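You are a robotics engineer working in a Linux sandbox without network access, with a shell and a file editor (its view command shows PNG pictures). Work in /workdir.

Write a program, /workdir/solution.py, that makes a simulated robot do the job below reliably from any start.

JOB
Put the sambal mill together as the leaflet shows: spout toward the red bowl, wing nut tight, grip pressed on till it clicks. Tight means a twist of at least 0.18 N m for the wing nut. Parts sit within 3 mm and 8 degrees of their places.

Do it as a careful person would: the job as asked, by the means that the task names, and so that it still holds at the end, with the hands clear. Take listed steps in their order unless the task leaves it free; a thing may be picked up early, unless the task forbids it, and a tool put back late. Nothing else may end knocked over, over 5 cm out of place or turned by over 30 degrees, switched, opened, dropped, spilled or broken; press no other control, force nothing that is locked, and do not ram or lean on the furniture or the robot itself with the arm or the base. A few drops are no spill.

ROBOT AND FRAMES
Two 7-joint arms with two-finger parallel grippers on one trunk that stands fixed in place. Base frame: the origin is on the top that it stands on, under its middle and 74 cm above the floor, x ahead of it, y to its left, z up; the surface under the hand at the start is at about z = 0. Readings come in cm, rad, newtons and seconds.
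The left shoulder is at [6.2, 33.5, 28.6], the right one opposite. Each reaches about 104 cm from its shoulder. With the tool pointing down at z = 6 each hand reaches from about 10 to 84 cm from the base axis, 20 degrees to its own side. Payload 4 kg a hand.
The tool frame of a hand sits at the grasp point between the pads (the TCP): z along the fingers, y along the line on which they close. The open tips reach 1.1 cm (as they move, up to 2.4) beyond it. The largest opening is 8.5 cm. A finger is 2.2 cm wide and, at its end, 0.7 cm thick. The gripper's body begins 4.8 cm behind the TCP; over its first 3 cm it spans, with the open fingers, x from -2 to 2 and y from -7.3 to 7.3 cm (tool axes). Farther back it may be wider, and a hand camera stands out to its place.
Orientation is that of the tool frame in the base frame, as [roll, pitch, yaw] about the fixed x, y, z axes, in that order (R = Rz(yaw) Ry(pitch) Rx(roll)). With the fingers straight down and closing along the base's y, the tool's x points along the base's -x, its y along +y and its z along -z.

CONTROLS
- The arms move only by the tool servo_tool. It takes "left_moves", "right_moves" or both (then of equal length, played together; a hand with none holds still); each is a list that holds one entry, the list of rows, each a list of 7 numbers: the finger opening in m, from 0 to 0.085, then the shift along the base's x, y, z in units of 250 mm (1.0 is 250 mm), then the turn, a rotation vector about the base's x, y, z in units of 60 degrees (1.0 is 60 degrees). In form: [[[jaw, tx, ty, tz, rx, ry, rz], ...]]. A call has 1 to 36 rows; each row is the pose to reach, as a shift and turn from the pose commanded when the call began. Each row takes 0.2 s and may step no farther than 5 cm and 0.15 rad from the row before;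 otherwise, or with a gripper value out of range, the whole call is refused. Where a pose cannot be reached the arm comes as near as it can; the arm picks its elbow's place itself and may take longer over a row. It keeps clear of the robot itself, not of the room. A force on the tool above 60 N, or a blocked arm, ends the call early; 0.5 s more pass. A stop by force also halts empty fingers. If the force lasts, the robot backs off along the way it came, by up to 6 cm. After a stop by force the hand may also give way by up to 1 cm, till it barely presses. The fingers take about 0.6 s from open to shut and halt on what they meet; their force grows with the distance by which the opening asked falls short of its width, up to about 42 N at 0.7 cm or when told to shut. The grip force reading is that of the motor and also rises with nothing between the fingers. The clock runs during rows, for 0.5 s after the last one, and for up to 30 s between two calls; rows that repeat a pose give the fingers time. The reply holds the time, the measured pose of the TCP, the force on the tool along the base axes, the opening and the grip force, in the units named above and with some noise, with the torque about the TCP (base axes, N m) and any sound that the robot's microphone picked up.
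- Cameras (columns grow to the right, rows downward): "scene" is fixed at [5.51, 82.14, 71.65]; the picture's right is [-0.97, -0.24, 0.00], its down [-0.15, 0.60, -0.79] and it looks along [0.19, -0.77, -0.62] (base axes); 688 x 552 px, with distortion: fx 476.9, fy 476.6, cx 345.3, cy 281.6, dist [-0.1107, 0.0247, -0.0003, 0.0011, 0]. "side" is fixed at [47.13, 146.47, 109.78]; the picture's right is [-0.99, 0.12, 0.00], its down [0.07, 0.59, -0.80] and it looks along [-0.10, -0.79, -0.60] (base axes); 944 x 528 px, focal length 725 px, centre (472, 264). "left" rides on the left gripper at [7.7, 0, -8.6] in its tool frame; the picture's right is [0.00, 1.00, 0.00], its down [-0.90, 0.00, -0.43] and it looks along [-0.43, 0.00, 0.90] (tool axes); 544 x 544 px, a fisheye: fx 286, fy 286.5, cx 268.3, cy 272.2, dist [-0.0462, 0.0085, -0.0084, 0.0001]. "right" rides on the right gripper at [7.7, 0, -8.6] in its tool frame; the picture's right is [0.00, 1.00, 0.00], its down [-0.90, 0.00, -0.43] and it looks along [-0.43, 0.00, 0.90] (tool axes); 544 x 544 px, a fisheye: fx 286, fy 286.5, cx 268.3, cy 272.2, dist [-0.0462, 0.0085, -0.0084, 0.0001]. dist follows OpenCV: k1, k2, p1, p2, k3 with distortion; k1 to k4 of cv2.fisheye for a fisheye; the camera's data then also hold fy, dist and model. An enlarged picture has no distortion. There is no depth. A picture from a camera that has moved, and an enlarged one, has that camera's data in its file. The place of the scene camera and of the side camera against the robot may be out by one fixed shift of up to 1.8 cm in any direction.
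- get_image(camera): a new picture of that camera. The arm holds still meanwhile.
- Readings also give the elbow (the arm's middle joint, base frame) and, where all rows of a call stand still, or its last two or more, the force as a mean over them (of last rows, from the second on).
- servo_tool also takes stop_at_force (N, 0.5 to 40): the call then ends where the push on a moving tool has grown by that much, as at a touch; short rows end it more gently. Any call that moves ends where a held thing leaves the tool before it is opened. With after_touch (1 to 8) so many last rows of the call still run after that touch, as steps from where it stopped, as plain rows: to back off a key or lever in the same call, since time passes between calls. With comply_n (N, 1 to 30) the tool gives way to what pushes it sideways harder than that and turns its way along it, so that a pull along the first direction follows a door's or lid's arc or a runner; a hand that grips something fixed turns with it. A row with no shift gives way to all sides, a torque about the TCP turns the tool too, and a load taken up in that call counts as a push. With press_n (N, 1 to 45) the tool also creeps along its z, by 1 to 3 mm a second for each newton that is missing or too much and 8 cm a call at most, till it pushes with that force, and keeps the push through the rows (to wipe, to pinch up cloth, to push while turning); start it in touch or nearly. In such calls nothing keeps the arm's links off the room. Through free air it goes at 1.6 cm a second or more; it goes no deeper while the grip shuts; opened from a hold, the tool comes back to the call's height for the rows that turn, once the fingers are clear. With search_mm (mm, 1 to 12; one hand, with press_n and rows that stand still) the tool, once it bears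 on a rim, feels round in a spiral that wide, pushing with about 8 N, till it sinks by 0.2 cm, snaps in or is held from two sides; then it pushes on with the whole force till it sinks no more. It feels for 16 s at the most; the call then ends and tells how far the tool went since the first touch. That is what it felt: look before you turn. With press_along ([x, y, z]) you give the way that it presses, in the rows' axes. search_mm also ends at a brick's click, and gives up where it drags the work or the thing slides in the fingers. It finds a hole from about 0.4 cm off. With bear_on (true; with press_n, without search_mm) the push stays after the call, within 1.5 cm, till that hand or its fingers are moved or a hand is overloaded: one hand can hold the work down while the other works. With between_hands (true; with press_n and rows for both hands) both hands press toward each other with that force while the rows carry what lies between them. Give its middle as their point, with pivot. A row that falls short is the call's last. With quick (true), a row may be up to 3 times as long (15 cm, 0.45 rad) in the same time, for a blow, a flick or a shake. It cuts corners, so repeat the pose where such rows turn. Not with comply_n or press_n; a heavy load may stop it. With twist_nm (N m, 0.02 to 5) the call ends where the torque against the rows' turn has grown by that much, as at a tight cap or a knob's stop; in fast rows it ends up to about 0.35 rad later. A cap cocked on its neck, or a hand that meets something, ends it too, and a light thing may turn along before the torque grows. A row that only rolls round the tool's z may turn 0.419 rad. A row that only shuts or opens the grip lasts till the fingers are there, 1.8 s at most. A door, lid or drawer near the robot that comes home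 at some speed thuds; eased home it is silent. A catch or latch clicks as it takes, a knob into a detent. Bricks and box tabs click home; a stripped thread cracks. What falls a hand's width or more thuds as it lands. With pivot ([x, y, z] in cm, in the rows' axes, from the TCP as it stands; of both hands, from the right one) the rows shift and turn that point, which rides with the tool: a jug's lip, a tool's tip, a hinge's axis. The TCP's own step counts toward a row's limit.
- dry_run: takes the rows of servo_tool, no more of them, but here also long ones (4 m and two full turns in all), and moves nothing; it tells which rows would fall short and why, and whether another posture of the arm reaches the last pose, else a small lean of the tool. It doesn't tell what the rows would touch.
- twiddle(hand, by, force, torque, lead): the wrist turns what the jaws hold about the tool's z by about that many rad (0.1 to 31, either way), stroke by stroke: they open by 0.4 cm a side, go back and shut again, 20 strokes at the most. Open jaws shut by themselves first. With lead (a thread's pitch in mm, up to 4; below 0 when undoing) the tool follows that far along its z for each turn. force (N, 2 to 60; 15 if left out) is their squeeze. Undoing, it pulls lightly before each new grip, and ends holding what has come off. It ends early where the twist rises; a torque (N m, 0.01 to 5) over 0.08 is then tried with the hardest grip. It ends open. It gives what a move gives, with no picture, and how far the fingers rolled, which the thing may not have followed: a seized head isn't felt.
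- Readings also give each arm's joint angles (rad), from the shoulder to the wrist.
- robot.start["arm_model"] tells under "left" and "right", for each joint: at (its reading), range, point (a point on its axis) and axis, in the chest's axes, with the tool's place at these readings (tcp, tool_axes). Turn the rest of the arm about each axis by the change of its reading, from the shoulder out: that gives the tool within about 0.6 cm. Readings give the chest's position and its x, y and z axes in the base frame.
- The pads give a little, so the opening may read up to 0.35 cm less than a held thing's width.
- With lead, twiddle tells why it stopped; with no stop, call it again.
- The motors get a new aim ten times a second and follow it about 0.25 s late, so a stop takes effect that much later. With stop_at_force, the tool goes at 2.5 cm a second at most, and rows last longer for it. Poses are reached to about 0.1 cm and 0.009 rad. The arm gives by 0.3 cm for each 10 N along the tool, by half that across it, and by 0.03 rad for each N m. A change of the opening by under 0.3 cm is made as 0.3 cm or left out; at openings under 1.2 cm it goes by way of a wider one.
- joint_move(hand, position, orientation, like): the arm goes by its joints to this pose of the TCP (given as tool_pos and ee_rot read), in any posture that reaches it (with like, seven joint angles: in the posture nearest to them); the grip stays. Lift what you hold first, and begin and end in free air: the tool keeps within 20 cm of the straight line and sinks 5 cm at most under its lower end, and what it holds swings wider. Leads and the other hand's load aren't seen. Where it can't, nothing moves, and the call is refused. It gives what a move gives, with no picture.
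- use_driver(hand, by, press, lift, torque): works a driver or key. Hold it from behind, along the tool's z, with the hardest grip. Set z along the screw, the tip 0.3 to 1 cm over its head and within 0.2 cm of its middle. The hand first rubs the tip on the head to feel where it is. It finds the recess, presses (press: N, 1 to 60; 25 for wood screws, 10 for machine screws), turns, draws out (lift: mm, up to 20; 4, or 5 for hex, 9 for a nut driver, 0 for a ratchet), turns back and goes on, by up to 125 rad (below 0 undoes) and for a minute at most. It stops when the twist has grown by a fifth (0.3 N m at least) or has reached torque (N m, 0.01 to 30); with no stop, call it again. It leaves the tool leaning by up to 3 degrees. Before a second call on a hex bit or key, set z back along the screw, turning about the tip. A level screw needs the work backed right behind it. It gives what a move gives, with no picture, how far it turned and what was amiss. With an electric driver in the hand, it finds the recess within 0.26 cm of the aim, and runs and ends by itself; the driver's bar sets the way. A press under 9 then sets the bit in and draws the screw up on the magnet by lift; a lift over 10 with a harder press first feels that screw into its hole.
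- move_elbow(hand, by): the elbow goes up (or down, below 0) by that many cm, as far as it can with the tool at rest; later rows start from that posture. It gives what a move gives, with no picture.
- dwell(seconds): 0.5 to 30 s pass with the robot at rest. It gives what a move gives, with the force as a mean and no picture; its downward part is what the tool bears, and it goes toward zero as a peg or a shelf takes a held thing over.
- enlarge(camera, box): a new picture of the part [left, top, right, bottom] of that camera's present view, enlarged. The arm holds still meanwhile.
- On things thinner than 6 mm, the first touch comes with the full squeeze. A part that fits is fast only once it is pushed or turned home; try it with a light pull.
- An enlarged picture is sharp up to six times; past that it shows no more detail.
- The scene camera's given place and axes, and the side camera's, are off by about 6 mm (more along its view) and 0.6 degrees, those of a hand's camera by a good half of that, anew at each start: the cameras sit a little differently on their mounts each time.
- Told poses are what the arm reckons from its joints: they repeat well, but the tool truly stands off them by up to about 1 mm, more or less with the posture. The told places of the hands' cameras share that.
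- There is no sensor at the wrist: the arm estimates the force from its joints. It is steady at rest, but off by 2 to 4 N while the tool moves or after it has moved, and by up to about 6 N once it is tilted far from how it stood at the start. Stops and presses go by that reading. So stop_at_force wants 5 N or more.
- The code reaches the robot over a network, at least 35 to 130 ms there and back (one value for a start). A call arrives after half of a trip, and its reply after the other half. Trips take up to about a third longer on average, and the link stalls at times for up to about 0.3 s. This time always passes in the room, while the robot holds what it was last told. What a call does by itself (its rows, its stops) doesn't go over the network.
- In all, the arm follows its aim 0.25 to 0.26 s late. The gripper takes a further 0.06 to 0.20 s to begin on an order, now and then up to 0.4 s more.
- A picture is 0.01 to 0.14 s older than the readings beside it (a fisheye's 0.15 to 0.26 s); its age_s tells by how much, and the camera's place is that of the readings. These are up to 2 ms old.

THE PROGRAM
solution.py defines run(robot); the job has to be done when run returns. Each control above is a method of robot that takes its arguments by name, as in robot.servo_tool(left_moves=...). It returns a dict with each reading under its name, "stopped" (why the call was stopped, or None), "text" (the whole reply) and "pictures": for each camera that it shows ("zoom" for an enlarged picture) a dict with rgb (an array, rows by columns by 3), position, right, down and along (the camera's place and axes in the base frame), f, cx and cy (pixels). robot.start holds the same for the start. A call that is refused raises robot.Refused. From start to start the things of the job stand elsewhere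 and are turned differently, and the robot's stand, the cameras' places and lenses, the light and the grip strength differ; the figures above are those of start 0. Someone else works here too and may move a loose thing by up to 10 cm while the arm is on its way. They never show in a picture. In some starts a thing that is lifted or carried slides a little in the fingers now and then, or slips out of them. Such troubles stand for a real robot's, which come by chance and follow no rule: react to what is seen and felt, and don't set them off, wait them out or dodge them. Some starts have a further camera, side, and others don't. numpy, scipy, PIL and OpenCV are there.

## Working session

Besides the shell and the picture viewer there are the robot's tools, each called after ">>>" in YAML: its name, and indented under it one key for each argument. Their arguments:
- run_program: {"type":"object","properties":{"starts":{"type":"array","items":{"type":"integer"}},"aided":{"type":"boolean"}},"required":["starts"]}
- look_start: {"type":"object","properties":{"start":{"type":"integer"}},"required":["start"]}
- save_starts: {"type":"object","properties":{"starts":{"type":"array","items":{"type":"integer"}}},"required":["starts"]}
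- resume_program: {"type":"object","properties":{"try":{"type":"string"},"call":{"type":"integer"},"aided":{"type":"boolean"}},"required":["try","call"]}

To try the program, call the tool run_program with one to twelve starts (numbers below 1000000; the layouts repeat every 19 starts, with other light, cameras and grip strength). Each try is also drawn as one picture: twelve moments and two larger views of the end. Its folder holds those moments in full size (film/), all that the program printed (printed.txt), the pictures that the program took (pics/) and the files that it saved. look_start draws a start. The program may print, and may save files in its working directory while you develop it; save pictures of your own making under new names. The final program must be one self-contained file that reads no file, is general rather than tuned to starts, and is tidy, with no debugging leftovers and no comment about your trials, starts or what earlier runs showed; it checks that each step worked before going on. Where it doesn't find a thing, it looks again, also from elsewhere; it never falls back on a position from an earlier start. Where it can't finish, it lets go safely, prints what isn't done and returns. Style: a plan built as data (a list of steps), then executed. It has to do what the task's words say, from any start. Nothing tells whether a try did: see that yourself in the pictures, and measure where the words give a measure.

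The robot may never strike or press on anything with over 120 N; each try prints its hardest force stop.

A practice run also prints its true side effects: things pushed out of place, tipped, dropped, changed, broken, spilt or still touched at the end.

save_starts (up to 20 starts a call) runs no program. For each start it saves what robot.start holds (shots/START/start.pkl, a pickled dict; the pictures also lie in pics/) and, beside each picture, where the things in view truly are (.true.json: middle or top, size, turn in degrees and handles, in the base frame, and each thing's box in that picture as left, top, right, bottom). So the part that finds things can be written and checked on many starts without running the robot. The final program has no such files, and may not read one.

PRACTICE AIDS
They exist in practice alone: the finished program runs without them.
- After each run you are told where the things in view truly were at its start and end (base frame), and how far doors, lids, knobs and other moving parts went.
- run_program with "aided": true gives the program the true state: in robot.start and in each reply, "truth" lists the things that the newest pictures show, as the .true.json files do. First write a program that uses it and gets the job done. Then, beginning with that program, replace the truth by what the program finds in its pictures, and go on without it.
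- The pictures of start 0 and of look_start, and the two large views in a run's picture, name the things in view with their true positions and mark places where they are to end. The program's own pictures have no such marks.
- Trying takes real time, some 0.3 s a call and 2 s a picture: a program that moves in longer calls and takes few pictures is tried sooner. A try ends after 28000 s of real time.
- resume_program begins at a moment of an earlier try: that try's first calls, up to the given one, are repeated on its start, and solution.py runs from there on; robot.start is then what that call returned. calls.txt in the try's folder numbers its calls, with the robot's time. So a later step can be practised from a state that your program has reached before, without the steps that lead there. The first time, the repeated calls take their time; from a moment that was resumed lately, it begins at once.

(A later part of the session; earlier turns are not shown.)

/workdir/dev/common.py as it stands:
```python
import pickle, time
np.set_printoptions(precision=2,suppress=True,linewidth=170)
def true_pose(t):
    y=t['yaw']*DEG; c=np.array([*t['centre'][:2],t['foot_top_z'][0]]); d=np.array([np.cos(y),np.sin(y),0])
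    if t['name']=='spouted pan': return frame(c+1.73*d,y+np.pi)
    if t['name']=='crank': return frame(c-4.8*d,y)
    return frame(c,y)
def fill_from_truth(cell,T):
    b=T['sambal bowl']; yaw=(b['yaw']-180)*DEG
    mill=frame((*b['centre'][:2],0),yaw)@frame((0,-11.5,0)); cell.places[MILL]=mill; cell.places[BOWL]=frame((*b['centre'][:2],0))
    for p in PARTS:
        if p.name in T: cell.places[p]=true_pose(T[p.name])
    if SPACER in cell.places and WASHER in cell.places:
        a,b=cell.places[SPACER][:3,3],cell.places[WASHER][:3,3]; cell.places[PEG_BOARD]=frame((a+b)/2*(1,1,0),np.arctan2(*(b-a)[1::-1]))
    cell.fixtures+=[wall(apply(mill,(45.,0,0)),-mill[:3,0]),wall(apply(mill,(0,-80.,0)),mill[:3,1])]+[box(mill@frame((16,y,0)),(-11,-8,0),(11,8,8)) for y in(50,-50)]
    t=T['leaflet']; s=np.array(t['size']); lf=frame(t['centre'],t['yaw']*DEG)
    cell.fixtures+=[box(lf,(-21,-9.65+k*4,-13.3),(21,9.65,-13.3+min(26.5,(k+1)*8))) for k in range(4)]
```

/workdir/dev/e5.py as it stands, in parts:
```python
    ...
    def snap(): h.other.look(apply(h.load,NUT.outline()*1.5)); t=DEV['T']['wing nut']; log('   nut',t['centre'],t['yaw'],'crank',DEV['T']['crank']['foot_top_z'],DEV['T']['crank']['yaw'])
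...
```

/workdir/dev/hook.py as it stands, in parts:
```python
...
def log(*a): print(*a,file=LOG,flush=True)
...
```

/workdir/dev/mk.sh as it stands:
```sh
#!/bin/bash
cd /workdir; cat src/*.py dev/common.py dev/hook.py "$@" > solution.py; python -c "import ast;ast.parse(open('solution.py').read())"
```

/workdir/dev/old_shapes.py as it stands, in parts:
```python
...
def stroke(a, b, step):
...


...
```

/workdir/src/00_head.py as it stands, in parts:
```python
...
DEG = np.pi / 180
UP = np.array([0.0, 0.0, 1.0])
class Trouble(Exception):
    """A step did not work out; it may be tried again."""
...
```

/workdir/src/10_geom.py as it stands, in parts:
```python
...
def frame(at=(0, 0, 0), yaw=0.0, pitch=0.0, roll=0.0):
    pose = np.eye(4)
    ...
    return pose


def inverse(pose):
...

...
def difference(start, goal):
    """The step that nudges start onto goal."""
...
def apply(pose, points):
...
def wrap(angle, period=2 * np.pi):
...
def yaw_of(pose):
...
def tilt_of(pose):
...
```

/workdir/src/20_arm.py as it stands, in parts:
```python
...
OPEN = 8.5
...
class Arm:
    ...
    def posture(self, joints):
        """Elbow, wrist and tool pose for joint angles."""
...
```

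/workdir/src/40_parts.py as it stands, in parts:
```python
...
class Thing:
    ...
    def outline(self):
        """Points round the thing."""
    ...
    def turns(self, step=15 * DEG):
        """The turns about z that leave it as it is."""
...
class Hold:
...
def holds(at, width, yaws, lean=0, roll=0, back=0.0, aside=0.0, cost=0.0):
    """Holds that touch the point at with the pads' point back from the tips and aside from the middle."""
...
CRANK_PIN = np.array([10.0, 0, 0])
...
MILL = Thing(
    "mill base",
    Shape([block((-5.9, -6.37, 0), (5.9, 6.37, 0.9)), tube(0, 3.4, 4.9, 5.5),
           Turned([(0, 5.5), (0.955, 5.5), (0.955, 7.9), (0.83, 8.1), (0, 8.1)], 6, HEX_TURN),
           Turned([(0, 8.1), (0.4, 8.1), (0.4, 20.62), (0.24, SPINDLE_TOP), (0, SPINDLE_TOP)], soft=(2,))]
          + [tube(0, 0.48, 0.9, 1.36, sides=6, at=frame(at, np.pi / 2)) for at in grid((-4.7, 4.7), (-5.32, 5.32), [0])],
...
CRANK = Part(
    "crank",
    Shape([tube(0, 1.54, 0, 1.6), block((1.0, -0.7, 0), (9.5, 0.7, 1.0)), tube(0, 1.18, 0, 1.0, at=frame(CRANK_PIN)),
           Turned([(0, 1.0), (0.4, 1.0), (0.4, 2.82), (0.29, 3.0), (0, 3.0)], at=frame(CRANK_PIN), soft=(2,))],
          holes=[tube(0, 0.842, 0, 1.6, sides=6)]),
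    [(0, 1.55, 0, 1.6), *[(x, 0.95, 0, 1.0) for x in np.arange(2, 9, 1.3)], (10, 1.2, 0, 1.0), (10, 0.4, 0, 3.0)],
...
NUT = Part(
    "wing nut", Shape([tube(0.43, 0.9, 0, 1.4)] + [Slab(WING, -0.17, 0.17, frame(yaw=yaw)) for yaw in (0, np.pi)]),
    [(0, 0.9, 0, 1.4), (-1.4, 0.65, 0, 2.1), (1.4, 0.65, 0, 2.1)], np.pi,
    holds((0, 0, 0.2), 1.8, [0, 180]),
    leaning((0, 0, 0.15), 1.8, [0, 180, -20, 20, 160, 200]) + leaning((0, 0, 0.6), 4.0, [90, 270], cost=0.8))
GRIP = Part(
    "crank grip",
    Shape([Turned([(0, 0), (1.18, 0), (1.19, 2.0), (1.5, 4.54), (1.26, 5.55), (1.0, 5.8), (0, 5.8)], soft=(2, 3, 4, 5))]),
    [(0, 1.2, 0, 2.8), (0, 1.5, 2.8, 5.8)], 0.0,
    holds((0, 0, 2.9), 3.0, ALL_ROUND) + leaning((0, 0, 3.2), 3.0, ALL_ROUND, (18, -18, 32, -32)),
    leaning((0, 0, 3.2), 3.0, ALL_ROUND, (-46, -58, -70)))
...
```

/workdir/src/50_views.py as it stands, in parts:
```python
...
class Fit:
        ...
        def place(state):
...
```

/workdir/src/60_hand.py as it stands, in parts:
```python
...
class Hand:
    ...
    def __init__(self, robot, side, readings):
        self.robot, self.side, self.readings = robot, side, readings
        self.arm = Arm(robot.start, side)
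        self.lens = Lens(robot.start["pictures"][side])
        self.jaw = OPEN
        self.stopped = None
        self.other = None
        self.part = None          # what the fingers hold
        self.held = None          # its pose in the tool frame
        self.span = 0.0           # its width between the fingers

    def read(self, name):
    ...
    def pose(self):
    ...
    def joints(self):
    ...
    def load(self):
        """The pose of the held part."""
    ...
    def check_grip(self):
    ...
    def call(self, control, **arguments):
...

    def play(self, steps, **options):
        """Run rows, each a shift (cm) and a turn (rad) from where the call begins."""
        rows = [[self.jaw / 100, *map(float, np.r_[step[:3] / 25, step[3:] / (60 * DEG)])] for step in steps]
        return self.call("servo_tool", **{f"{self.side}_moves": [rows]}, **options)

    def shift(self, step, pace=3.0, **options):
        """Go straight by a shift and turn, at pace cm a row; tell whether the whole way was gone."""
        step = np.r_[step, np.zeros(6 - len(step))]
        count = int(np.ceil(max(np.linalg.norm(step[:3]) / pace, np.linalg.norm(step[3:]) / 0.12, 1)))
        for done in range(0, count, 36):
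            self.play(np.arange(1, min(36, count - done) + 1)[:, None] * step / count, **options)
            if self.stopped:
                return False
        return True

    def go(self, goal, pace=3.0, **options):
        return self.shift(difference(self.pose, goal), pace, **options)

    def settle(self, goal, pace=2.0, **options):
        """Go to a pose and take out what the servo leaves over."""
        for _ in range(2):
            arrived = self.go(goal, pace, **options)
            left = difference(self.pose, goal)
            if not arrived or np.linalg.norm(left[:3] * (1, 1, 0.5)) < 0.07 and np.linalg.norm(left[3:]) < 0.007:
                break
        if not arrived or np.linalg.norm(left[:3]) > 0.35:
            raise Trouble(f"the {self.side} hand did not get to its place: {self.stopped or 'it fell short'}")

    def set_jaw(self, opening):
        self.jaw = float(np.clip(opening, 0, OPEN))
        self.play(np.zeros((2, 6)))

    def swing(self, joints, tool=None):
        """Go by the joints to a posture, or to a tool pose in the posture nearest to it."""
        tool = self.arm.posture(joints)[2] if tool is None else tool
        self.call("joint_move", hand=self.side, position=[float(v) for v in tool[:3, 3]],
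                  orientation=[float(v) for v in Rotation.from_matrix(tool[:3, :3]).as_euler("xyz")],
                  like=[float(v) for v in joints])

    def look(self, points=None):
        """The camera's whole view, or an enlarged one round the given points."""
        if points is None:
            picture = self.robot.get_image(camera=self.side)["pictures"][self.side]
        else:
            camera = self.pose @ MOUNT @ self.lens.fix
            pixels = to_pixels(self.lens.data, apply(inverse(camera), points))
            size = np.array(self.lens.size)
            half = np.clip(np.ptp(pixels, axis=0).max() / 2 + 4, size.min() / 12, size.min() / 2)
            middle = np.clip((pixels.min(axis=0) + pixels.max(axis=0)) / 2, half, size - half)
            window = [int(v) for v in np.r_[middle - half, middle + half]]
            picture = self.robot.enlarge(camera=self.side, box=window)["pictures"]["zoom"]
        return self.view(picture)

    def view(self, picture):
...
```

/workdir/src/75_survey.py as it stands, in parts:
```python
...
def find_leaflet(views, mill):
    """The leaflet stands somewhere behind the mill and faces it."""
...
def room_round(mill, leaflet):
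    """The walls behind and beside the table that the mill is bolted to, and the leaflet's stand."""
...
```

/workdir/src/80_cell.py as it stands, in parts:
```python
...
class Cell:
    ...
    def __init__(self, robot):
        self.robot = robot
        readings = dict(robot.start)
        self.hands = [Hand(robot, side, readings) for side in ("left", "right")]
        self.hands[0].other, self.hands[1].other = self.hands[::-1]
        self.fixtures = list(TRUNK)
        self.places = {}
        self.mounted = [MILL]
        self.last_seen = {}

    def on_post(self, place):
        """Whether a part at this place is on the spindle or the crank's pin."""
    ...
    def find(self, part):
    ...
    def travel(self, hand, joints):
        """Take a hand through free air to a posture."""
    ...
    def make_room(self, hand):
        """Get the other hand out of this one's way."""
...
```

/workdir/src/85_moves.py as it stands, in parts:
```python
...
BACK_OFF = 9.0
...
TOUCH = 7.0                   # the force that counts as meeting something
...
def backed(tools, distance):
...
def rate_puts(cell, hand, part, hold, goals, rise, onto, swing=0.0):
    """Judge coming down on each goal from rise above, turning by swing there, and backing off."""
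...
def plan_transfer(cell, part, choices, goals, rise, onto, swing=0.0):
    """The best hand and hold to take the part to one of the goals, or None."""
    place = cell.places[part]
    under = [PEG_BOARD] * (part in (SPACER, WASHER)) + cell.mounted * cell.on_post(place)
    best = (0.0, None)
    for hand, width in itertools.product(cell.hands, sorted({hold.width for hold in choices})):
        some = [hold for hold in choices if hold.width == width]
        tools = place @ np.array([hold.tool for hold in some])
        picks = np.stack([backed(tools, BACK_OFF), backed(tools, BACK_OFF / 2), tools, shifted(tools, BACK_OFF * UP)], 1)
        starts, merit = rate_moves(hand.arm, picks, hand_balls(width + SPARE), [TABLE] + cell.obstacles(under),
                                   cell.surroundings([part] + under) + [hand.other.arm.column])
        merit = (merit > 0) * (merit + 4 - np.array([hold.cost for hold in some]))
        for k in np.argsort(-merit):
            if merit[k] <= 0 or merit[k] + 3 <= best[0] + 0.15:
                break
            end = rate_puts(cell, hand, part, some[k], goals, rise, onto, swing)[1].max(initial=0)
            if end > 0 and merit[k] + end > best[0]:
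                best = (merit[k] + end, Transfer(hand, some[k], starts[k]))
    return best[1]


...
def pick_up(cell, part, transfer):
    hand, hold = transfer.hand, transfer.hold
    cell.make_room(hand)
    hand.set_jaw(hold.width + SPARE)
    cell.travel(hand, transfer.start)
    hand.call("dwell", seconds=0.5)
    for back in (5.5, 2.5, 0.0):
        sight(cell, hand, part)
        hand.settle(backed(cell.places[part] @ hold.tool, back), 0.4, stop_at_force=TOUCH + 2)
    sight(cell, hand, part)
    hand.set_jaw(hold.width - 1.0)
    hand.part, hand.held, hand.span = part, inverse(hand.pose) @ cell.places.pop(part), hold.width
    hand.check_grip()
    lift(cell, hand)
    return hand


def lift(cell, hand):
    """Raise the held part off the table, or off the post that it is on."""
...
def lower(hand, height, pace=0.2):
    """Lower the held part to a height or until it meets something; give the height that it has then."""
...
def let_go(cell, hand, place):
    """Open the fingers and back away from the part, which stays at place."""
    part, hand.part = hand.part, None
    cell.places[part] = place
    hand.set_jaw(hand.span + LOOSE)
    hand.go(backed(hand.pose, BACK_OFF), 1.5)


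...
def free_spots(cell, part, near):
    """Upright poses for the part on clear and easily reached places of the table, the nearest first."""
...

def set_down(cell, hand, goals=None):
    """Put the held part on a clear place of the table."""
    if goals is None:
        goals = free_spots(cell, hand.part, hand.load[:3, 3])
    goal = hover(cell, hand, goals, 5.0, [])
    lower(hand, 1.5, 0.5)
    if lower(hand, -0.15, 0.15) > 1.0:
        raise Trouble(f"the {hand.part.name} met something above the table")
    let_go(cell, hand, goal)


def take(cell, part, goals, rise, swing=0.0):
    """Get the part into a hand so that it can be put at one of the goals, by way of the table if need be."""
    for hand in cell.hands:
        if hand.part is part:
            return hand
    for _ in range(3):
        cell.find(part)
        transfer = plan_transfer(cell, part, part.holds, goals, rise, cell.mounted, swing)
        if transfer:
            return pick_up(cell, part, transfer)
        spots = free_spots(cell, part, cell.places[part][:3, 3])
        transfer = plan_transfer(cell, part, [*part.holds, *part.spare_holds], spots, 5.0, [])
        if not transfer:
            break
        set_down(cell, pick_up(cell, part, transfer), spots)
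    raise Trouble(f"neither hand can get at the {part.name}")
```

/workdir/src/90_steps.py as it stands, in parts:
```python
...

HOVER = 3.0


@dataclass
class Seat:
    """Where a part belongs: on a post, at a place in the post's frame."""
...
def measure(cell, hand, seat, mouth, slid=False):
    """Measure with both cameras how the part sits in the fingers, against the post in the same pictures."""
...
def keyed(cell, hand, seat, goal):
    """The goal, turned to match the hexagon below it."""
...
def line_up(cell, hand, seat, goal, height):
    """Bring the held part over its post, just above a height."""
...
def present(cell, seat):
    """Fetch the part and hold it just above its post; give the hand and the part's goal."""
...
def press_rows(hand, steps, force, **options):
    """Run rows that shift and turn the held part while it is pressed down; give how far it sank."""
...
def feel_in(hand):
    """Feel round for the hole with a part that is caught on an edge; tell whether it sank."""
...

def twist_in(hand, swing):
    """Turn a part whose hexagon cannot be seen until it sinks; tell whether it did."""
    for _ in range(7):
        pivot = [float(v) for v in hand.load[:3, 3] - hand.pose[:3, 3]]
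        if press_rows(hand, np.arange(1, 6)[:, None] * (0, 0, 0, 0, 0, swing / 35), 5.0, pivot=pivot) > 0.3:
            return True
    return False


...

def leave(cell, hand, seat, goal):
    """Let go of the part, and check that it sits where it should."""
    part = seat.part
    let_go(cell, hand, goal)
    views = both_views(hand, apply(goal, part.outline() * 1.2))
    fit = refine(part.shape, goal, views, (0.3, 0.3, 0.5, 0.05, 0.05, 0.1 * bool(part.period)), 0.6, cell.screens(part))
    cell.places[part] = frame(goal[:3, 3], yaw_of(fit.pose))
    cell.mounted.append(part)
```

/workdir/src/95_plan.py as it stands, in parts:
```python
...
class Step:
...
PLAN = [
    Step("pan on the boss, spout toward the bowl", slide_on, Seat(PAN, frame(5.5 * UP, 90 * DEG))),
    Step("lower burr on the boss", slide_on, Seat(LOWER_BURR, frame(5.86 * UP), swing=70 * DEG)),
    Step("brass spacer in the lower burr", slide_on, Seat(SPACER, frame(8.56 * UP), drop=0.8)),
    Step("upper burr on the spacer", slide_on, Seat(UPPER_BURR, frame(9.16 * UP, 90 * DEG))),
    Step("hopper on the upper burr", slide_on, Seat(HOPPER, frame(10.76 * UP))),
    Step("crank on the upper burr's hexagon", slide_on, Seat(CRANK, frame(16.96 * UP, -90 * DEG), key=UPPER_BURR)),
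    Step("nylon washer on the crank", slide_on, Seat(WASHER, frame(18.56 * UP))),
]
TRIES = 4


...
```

```bash
cd /workdir && python - <<'EOF'
def sub(path, old, new):
    s=open(path).read(); assert s.count(old)==1,(path,old,s.count(old)); open(path,'w').write(s.replace(old,new))
H='src/60_hand.py'
s=open(H).read()
a=s.index('    def play('); b=s.index('    def look(')
s=s[:a]+'''    def play(self, steps, **options):
        """Run rows, each a shift (cm) and a turn (rad) from where the call begins."""
        rows = [[self.jaw / 100, *map(float, np.r_[step[:3] / 25, step[3:] / (60 * DEG)])] for step in steps]
        self.call("servo_tool", **{f"{self.side}_moves": [rows]}, **options)
        self.note_aim(None if "press_n" in options else self.aim + steps[-1][:3])

    def note_aim(self, aim):
        """Keep track of the commanded place; after a stop or a press it is where the tool stands."""
        here = self.pose[:3, 3]
        self.aim = here if aim is None or self.stopped or np.linalg.norm(aim - here) > 0.25 else aim

    def shift(self, step, pace=3.0, **options):
        """Go straight by a shift and turn, at pace cm a row; tell whether the whole way was gone."""
        step = np.r_[step, np.zeros(6 - len(step))]
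        count = int(np.ceil(max(np.linalg.norm(step[:3]) / pace, np.linalg.norm(step[3:]) / 0.12, 1)))
        for done in range(0, count, 36):
            self.play(np.arange(1, min(36, count - done) + 1)[:, None] * step / count, **options)
            if self.stopped:
                return False
        return True

    def go(self, goal, pace=3.0, **options):
        """Go straight to a pose."""
        step = np.r_[goal[:3, 3] - self.aim, difference(self.pose, goal)[3:]]
        if not self.shift(step, pace, **options) or np.linalg.norm(difference(self.pose, goal)[:3]) > 0.4:
            raise Trouble(f"the {self.side} hand did not get to its place ({self.stopped or 'it fell short'})")

    def set_jaw(self, opening):
        self.jaw = float(np.clip(opening, 0, OPEN))
        self.play(np.zeros((2, 6)))

    def swing(self, joints):
        """Go by the joints to a posture."""
        tool = self.arm.posture(joints)[2]
        self.call("joint_move", hand=self.side, position=[float(v) for v in tool[:3, 3]],
                  orientation=[float(v) for v in Rotation.from_matrix(tool[:3, :3]).as_euler("xyz")],
                  like=[float(v) for v in joints])
        self.note_aim(tool[:3, 3])

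'''+s[b:]
open(H,'w').write(s)
sub(H,'''        self.stopped = None
''','''        self.aim = self.pose[:3, 3]
        self.stopped = None
''')
M='src/85_moves.py'
sub(M,'hand.settle(','hand.go(')
sub(M,'''    hand.go(backed(hand.pose, BACK_OFF), 1.5)
''','''    back_away(hand)


def back_away(hand):
    hand.shift(-BACK_OFF * hand.pose[:3, 2], 1.5)
''')
sub(M,'''        merit = (merit > 0) * (merit + 4 - np.array([hold.cost for hold in some]))
''','''        shunned = sum(np.exp(-np.sum((starts - joints) ** 2, axis=1)) for other, joints in cell.failed if other is hand)
        merit = (merit > 0) * (merit + 6 - np.array([hold.cost for hold in some]) - 1.5 * np.minimum(shunned, 2))
''')
s=open(M).read()
a=s.index('def take(')
s=s[:a]+'''def take(cell, part, goals, rise, swing=0.0):
    """Get the part into a hand so that it can be put at one of the goals, by way of the table if need be."""
    for hand in cell.hands:
        if hand.part is part:
            if rate_puts(cell, hand, part, Hold(inverse(hand.held), hand.span, 0), goals, rise, cell.mounted, swing)[1].any():
                return hand
            cell.make_room(hand)
            set_down(cell, hand, free_spots(cell, part, hand.load[:3, 3]))
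    for _ in range(3):
        cell.find(part)
        transfer = plan_transfer(cell, part, part.holds, goals, rise, cell.mounted, swing)
        if transfer:
            return pick_up(cell, part, transfer)
        spots = free_spots(cell, part, cell.places[part][:3, 3])
        transfer = plan_transfer(cell, part, [*part.holds, *part.spare_holds], spots, 5.0, [])
        if not transfer:
            break
        set_down(cell, pick_up(cell, part, transfer), spots)
    raise Trouble(f"neither hand can get at the {part.name}")


'''
open(M,'w').write(s)
sub(M,'''def set_down(cell, hand, goals=None):
    """Put the held part on a clear place of the table."""
    if goals is None:
        goals = free_spots(cell, hand.part, hand.load[:3, 3])
''','''def set_down(cell, hand, goals):
    """Put the held part on the table, at one of the goals."""
''')
sub(M,'''    cell.travel(hand, transfer.start)
    hand.call("dwell", seconds=0.5)
''','''    cell.failed.append((hand, transfer.start))
    cell.travel(hand, transfer.start)
    hand.call("dwell", seconds=0.5)
''')
sub(M,'''    lift(cell, hand)
    return hand
''','''    lift(cell, hand)
    cell.failed.clear()
    return hand
''')
sub('src/80_cell.py','''        self.last_seen = {}
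''','''        self.last_seen = {}
        self.failed = []          # (hand, joints) from which a pick came to nothing
''')
sub('src/95_plan.py','hand.go(backed(hand.pose, BACK_OFF), 1.5)','back_away(hand)')
sub('src/40_parts.py','holds((0, 0, 0.2), 1.8, [0, 180]),','holds((0, 0, 0.3), 1.8, [0, 180]),')
S='src/90_steps.py'
sub(S,'hand.settle(','hand.go(')
s=open(S).read()
a=s.index('def twist_in'); b=s.index('def leave')
s=s[:a]+'''def twist_in(hand, turns, sink):
    """Press the held part down and turn it by small steps until it has sunk by so much; tell whether it did."""
    before = hand.load[2, 3]
    for turn in turns:
        pivot = [float(v) for v in hand.load[:3, 3] - hand.pose[:3, 3]]
        press_rows(hand, np.arange(1, 4)[:, None] * (0, 0, 0, 0, 0, turn / 3), 5.0, pivot=pivot)
        if hand.load[2, 3] < before - sink:
            return True
    return False


def work_loose(hand, seat, goal):
    """Try to get a part past whatever has stopped it above its seat; tell whether it sank."""
    height = hand.load[2, 3]
    if seat.swing and abs(height - BOSS_TOP) < 0.3:
        return twist_in(hand, [seat.swing / 14] * 14, 0.35)
    if seat.swing and height < BOSS_TOP:
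        return twist_in(hand, np.array([-3, -3, -3, 9, 3]) * DEG, 0.2)
    return feel_in(hand)


def is_seated(place, goal, drop=0.0):
    off = place[:3, 3] - goal[:3, 3]
    return np.hypot(*off[:2]) < 0.4 and -0.35 < off[2] < 0.25 + drop and tilt_of(place) < 8 * DEG


def slide_on(cell, seat):
    """Slide a part down the spindle to its seat."""
    hand, goal = present(cell, seat)
    for _ in range(8):
        lower(hand, goal[2, 3] + (seat.drop or -0.2))
        if not is_seated(hand.load, goal, seat.drop) and work_loose(hand, seat, goal):
            continue
        measure(cell, hand, seat, hand.load[:3, 3])
        if not seat.part.period:
            goal = frame(goal[:3, 3], yaw_of(hand.load))
        if is_seated(hand.load, goal, seat.drop):
            return leave(cell, hand, seat, goal)
        height = hand.load[2, 3]
        hand.shift(0.8 * UP, 0.3)
        line_up(cell, hand, seat, keyed(cell, hand, seat, goal) if seat.key else goal, height)
    raise Trouble(f"the {seat.part.name} does not go down to its seat")


'''+s[b:]+'''def stroke(hand, share, rows, **options):
    """Turn the held nut by a share of half a turn, following its thread; give the share that it went."""
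    before = yaw_of(hand.pose)
    hand.play(np.arange(1, rows + 1)[:, None] * (0, 0, -PITCH / 2, 0, 0, -np.pi) * share / rows, **options)
    return (wrap(before - yaw_of(hand.pose) - np.pi / 2) + np.pi / 2) / np.pi


def regrip(hand):
    """Open the fingers, turn back by half a turn, and take the nut again."""
    hand.set_jaw(5.5)
    hand.play(np.arange(1, 9)[:, None] * (0, 0, 0, 0, 0, np.pi / 8))
    hand.set_jaw(hand.span - 1.0)
    hand.check_grip()


def start_thread(hand):
    """Turn the nut on until a light pull no longer lifts it."""
    for _ in range(3):
        if lower(hand, THREAD_START - 0.3, 0.1) > THREAD_START + 0.25:
            feel_in(hand)
        stroke(hand, 1, 20, press_n=4.0, press_along=[0, 0, -1])
        before = hand.load[2, 3]
        hand.shift(0.5 * UP, 0.1, stop_at_force=TOUCH)
        if hand.load[2, 3] < before + 0.25:
            return
        stroke(hand, -1, 10)
    raise Trouble("the wing nut does not take the thread")


def screw_on(cell, seat):
    hand, goal = present(cell, seat)
    start_thread(hand)
    for k in range(20):
        regrip(hand)
        went = stroke(hand, 1, 12 if k < 7 else 36, twist_nm=0.2)
        log('   went', went); snap(hand)
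        if hand.stopped:
            break
    if went > 0.6:
        regrip(hand)
    for tw in (0.2, 0.3, 0.3, 0.3):
        went = stroke(hand, 0.15, 24, twist_nm=tw); log('   went', went * 180); snap(hand)
    leave(cell, hand, seat, frame(goal[:3, 3], yaw_of(hand.load)))


def press_on(cell, seat):
    cell.places[CRANK] = frame(cell.places[CRANK][:3, 3], DEV['T']['crank']['yaw'] * DEG)
    hand, goal = present(cell, seat)
    if lower(hand, goal[2, 3] - 0.1, 0.1) > goal[2, 3] + 1.6:
        feel_in(hand)
    for force in (10, 15, 20, 26, 32):
        press_rows(hand, np.zeros((5, 6)), force); snap(hand)
        if "click" in hand.readings["text"]:
            log({k: v for k, v in hand.readings.items() if 'left' not in k and 'right' not in k and k not in ('text', 'truth', 'pictures', 'arm_model')})
            break
    hand.shift(0.6 * UP, 0.1, stop_at_force=6); snap(hand)
    leave(cell, hand, seat, goal)


'''
s=s.replace('HOVER = 3.0\n','HOVER = 3.0\nBOSS_TOP, THREAD_START, PITCH = 8.05, 20.3, 0.125\n')
open(S,'w').write(s)
sub('src/95_plan.py','''frame(18.56 * UP))),
''','''frame(18.56 * UP))),
    Step("wing nut screwed tight", screw_on, Seat(NUT, frame(19.46 * UP), swing=-np.pi)),
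    Step("grip pressed on the crank's pin", press_on, Seat(GRIP, frame(CRANK_PIN + UP), CRANK, 3.0)),
''')
sub('dev/common.py',"t=T['leaflet']","t=T['leaflet'] if 'leaflet' in T else None\n    if not t: cell.fixtures+=room_round(mill,find_leaflet([h.view(cell.robot.start['pictures'][h.side]) for h in cell.hands],mill).pose); return\n    t=t")
open('dev/hook.py','a').write('''def snap(h):
    h.other.look(apply(h.load,h.part.outline()*1.5)); T=DEV['T']; t=T.get(h.part.name)
    if t: log('   snap',t['foot_top_z'],t['yaw'],'crank',T['crank']['foot_top_z'],T['crank']['yaw'],'washer',T['nylon washer']['foot_top_z'],T['nylon washer']['yaw'])
''')
EOF
cat > dev/e6.py <<'EOF'
def overtight(c,seat):
    if abs(c.places[MILL][0,3]-29)>1 or abs(c.places[MILL][1,3]-3)>1: return
    c.mounted.remove(NUT); goals=np.array([c.places[NUT]@frame(yaw=a) for a in NUT.turns()])
    tr=plan_transfer(c,NUT,NUT.holds,goals,5,c.mounted,-1.5); h=tr.hand; c.make_room(h); h.set_jaw(3.3); c.travel(h,tr.start)
    h.go(c.places[NUT]@tr.hold.tool,.4,stop_at_force=9); h.set_jaw(.8); log('j7',h.joints[6])
    for k in range(40):
        stroke(h,2/180,2); log('   yaw',round(yaw_of(h.pose)/DEG,1))
        if 'crack' in h.readings['text']: break
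    h.set_jaw(3.3); back_away(h)
PLAN.append(Step('overtight',overtight))
EOF
dev/mk.sh dev/e6.py dev/h_aid.py
```

```text
(no output)
```

>>> run_program:
  starts: [0,3,7,14]
  aided: true

```text
start 0: the program ran to its end; ended at 886 s after 459 calls; force stops 0; side effects: none; picture: runs/018_start0/film.png
truly, at the start (base frame, cm): spouted pan middle [28.0, 28.4, 1.2], turned -167.0 degrees; lower burr middle [42.3, 17.4, 1.5], turned 106.0 degrees; brass spacer middle [18.4, -2.9, 1.9], turned -57.0 degrees; upper burr middle [34.2, -18.8, 4.7], turned 162.0 degrees; hopper middle [21.0, -29.3, 2.9], turned -156.0 degrees; crank middle [41.8, -24.9, 1.5], turned 89.0 degrees; nylon washer middle [21.5, -7.6, 2.1], turned -57.0 degrees; wing nut middle [17.8, 45.2, 1.0], turned -128.0 degrees; crank grip middle [16.9, 13.8, 2.9], turned 19.0 degrees; sambal bowl middle [29.0, 14.5, 2.1], turned 180.0 degrees; leaflet middle [59.7, 3.7, 13.3], turned -97.0 degrees
truly, at the end (base frame, cm): spouted pan middle [29.0, 5.0, 6.7], turned -90.0 degrees; lower burr middle [29.1, 3.0, 7.4], turned -150.0 degrees; brass spacer middle [29.0, 3.0, 8.9], turned 38.0 degrees; upper burr middle [29.0, 3.0, 13.9], turned 91.0 degrees; hopper middle [29.0, 3.1, 13.7], turned 1.0 degrees; crank middle [29.1, -2.1, 18.2], turned -89.0 degrees; nylon washer middle [29.0, 3.0, 19.2], turned 8.0 degrees; wing nut middle [29.0, 3.0, 21.0], turned -54.0 degrees; crank grip middle [29.2, -7.3, 20.2], turned -90.0 degrees; sealed chilli tub middle [45.0, -47.0, 4.0], turned -90.0 degrees; sealed shallot tub middle [45.0, 53.0, 4.0], turned -90.0 degrees
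pan on the boss, spout toward the bowl: the spouted pan is no longer where it was
[400] heard: snap
The mill is assembled.

start 3: the program ran to its end; ended at 167 s after 87 calls; force stops 0; side effects: none; picture: runs/018_start3/film.png
truly, at the start (base frame, cm): spouted pan middle [26.7, 25.4, 1.2], turned 157.0 degrees; lower burr middle [29.0, 9.5, 1.5], turned -7.0 degrees; brass spacer middle [3.2, -10.7, 1.9], turned -79.0 degrees; upper burr middle [-5.5, -25.7, 4.7], turned 102.0 degrees; hopper middle [24.9, -22.4, 2.9], turned 25.0 degrees; crank middle [37.3, -37.4, 1.5], turned 50.0 degrees; nylon washer middle [4.2, -16.2, 2.1], turned -79.0 degrees; wing nut middle [9.8, 9.2, 1.0], turned -68.0 degrees; crank grip middle [5.0, 22.9, 2.9], turned 14.0 degrees; leaflet middle [50.7, -7.4, 13.3], turned -87.0 degrees; sambal bowl middle [19.0, 9.5, 2.1], turned 180.0 degrees
truly, at the end (base frame, cm): spouted pan middle [19.0, 0.0, 6.7], turned -90.0 degrees; lower burr middle [28.4, 9.5, 2.8], turned -54.0 degrees; brass spacer middle [3.2, -10.7, 1.9], turned -79.0 degrees; upper burr middle [-5.5, -25.7, 4.7], turned 102.0 degrees; hopper middle [24.9, -22.4, 2.9], turned 25.0 degrees; crank middle [37.3, -37.4, 1.5], turned 50.0 degrees; nylon washer middle [4.2, -16.2, 2.1], turned -79.0 degrees; wing nut middle [9.8, 9.2, 1.0], turned -68.0 degrees; crank grip middle [5.0, 22.9, 2.9], turned 14.0 degrees; sambal bowl middle [19.0, 9.5, 2.1], turned 180.0 degrees; leaflet middle [50.7, -7.4, 13.3], turned -87.0 degrees; peg board middle [3.7, -13.5, 1.0], turned -79.0 degrees; sealed chilli tub middle [35.0, -52.0, 4.0], turned -90.0 degrees; sealed shallot tub middle [35.0, 48.0, 4.0], turned -90.0 degrees
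lower burr on the boss: the left arm was stopped: stopped (left hand): the held thing left the tool; the commanded pose is now the measured one
lower burr on the boss: neither hand can get at the lower burr
lower burr on the boss: neither hand can get at the lower burr
lower burr on the boss: neither hand can get at the lower burr
Not done: lower burr on the boss; brass spacer in the lower burr; upper burr on the spacer; hopper on the upper burr; crank on the upper burr's hexagon; nylon washer on the crank; wing nut screwed tight; grip pressed on the crank's pin; overtight

start 7: the program ran to its end; ended at 521 s after 264 calls; force stops 0; side effects: mill crank is still touched; picture: runs/018_start7/film.png
truly, at the start (base frame, cm): spouted pan middle [46.3, 52.7, 1.2], turned 61.0 degrees; lower burr middle [10.3, 48.6, 1.5], turned 164.0 degrees; brass spacer middle [24.1, 9.3, 1.9], turned -115.0 degrees; upper burr middle [7.0, 11.6, 4.7], turned 24.0 degrees; hopper middle [36.2, 8.4, 2.9], turned 176.0 degrees; crank middle [12.8, -7.7, 1.5], turned 163.0 degrees; nylon washer middle [21.8, 4.2, 2.1], turned -115.0 degrees; wing nut middle [34.8, 54.6, 1.0], turned 94.0 degrees; crank grip middle [18.3, 56.5, 2.9], turned 68.0 degrees; sambal bowl middle [29.0, 34.5, 2.1], turned 180.0 degrees; leaflet middle [58.5, 16.6, 13.3], turned -78.0 degrees
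truly, at the end (base frame, cm): spouted pan middle [29.1, 25.0, 6.7], turned -91.0 degrees; lower burr middle [29.0, 23.0, 7.4], turned 29.0 degrees; brass spacer middle [29.0, 23.0, 8.9], turned -1.0 degrees; upper burr middle [29.0, 23.0, 13.9], turned 147.0 degrees; hopper middle [28.9, 24.1, 14.2], turned 165.0 degrees; crank middle [29.3, 19.8, 20.3], turned -89.0 degrees; nylon washer middle [21.8, 4.2, 2.1], turned -115.0 degrees; wing nut middle [34.8, 54.6, 1.0], turned 94.0 degrees; crank grip middle [18.3, 56.5, 2.9], turned 68.0 degrees; sambal bowl middle [29.0, 34.5, 2.1], turned 180.0 degrees; peg board middle [22.9, 6.8, 1.0], turned -115.0 degrees; leaflet middle [58.5, 16.6, 13.3], turned -78.0 degrees
crank on the upper burr's hexagon: the crank is not to be seen where the fingers should hold it
crank on the upper burr's hexagon: the crank is not to be seen where the fingers should hold it
crank on the upper burr's hexagon: the crank is not to be seen where the fingers should hold it
crank on the upper burr's hexagon: the crank is not to be seen where the fingers should hold it
Not done: crank on the upper burr's hexagon; nylon washer on the crank; wing nut screwed tight; grip pressed on the crank's pin; overtight

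start 14: the program ran to its end; ended at 816 s after 382 calls; force stops 0; side effects: none; picture: runs/018_start14/film.png
truly, at the start (base frame, cm): spouted pan middle [33.6, 2.6, 1.2], turned -145.0 degrees; lower burr middle [8.5, 16.4, 1.5], turned 104.0 degrees; brass spacer middle [3.1, -13.1, 1.9], turned -127.0 degrees; upper burr middle [-17.7, -7.7, 4.7], turned 109.0 degrees; hopper middle [19.9, -10.6, 2.9], turned 143.0 degrees; crank middle [-17.3, -24.0, 1.5], turned 159.0 degrees; nylon washer middle [-0.2, -17.6, 2.1], turned -127.0 degrees; wing nut middle [39.5, 30.2, 1.0], turned -99.0 degrees; crank grip middle [41.4, 37.1, 2.9], turned -30.0 degrees; leaflet middle [44.5, -13.1, 13.3], turned -138.0 degrees; sambal bowl middle [23.7, 11.0, 2.1], turned 135.0 degrees
truly, at the end (base frame, cm): spouted pan middle [16.9, 4.3, 6.7], turned -135.0 degrees; lower burr middle [15.6, 2.8, 7.4], turned 111.0 degrees; brass spacer middle [15.5, 2.8, 8.9], turned 127.0 degrees; upper burr middle [15.6, 2.8, 13.9], turned 46.0 degrees; hopper middle [15.5, 2.9, 13.7], turned -14.0 degrees; crank middle [12.1, -0.9, 18.2], turned -134.0 degrees; nylon washer middle [15.6, 2.9, 19.2], turned -43.0 degrees; wing nut middle [15.6, 2.8, 21.1], turned -85.0 degrees; crank grip middle [8.5, -4.6, 20.2], turned -134.0 degrees; leaflet middle [44.5, -13.1, 13.3], turned -138.0 degrees
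[368] heard: snap
The mill is assembled.
```

```bash
cd /workdir; ls; ls runs/018; wc -l src/*.py dev/*.py; cat dev/sl.sh dev/mk.sh
```

```text
dev
pics
runs
shots
solution.py
src
start0
surv
    28 src/00_head.py
   122 src/10_geom.py
   134 src/20_arm.py
   127 src/30_shapes.py
   154 src/40_parts.py
   221 src/50_views.py
   124 src/60_hand.py
    88 src/70_routes.py
    70 src/75_survey.py
   142 src/80_cell.py
   167 src/85_moves.py
   223 src/90_steps.py
    54 src/95_plan.py
    19 dev/common.py
     7 dev/d1.py
    11 dev/d2.py
     4 dev/d3.py
    17 dev/d4.py
     9 dev/d5.py
    10 dev/d6.py
    14 dev/d7.py
   107 dev/dims.py
    20 dev/e1.py
    15 dev/e2.py
    13 dev/e3.py
    11 dev/e4.py
    13 dev/e5.py
    10 dev/e6.py
     8 dev/h_aid.py
    70 dev/hook.py
    45 dev/joint.py
    67 dev/lib0.py
    13 dev/lib1.py
    36 dev/meas.py
    10 dev/mont.py
    12 dev/o1.py
    15 dev/o2.py
    16 dev/o3.py
    24 dev/o4.py
    21 dev/offline.py
    99 dev/old_shapes.py
   216 dev/old_views.py
    11 dev/p1.py
    27 dev/p2.py
    25 dev/p3.py
    48 dev/p4.py
    84 dev/r_exp.py
    32 dev/r_survey.py
     8 dev/resume.py
    11 dev/t_arm.py
    17 dev/t_plan.py
  2849 total
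#!/bin/bash
# short log
grep -v "fit sight\|fit calib\|force': 9\| joint " | sed -e "s/{'stop_at_force': /sf/; s/{'press_n': /pr/; s/  */ /g; s/stopped in row \([0-9]*\) ([a-z ]*):/STOP\1/; s/ servo//; s/the force on the tool changed by/dF/" | cut -c1-${1:-140}
#!/bin/bash
cd /workdir; cat src/*.py dev/common.py dev/hook.py "$@" > solution.py; python -c "import ast;ast.parse(open('solution.py').read())"ls: cannot access 'runs/018': No such file or directory
```

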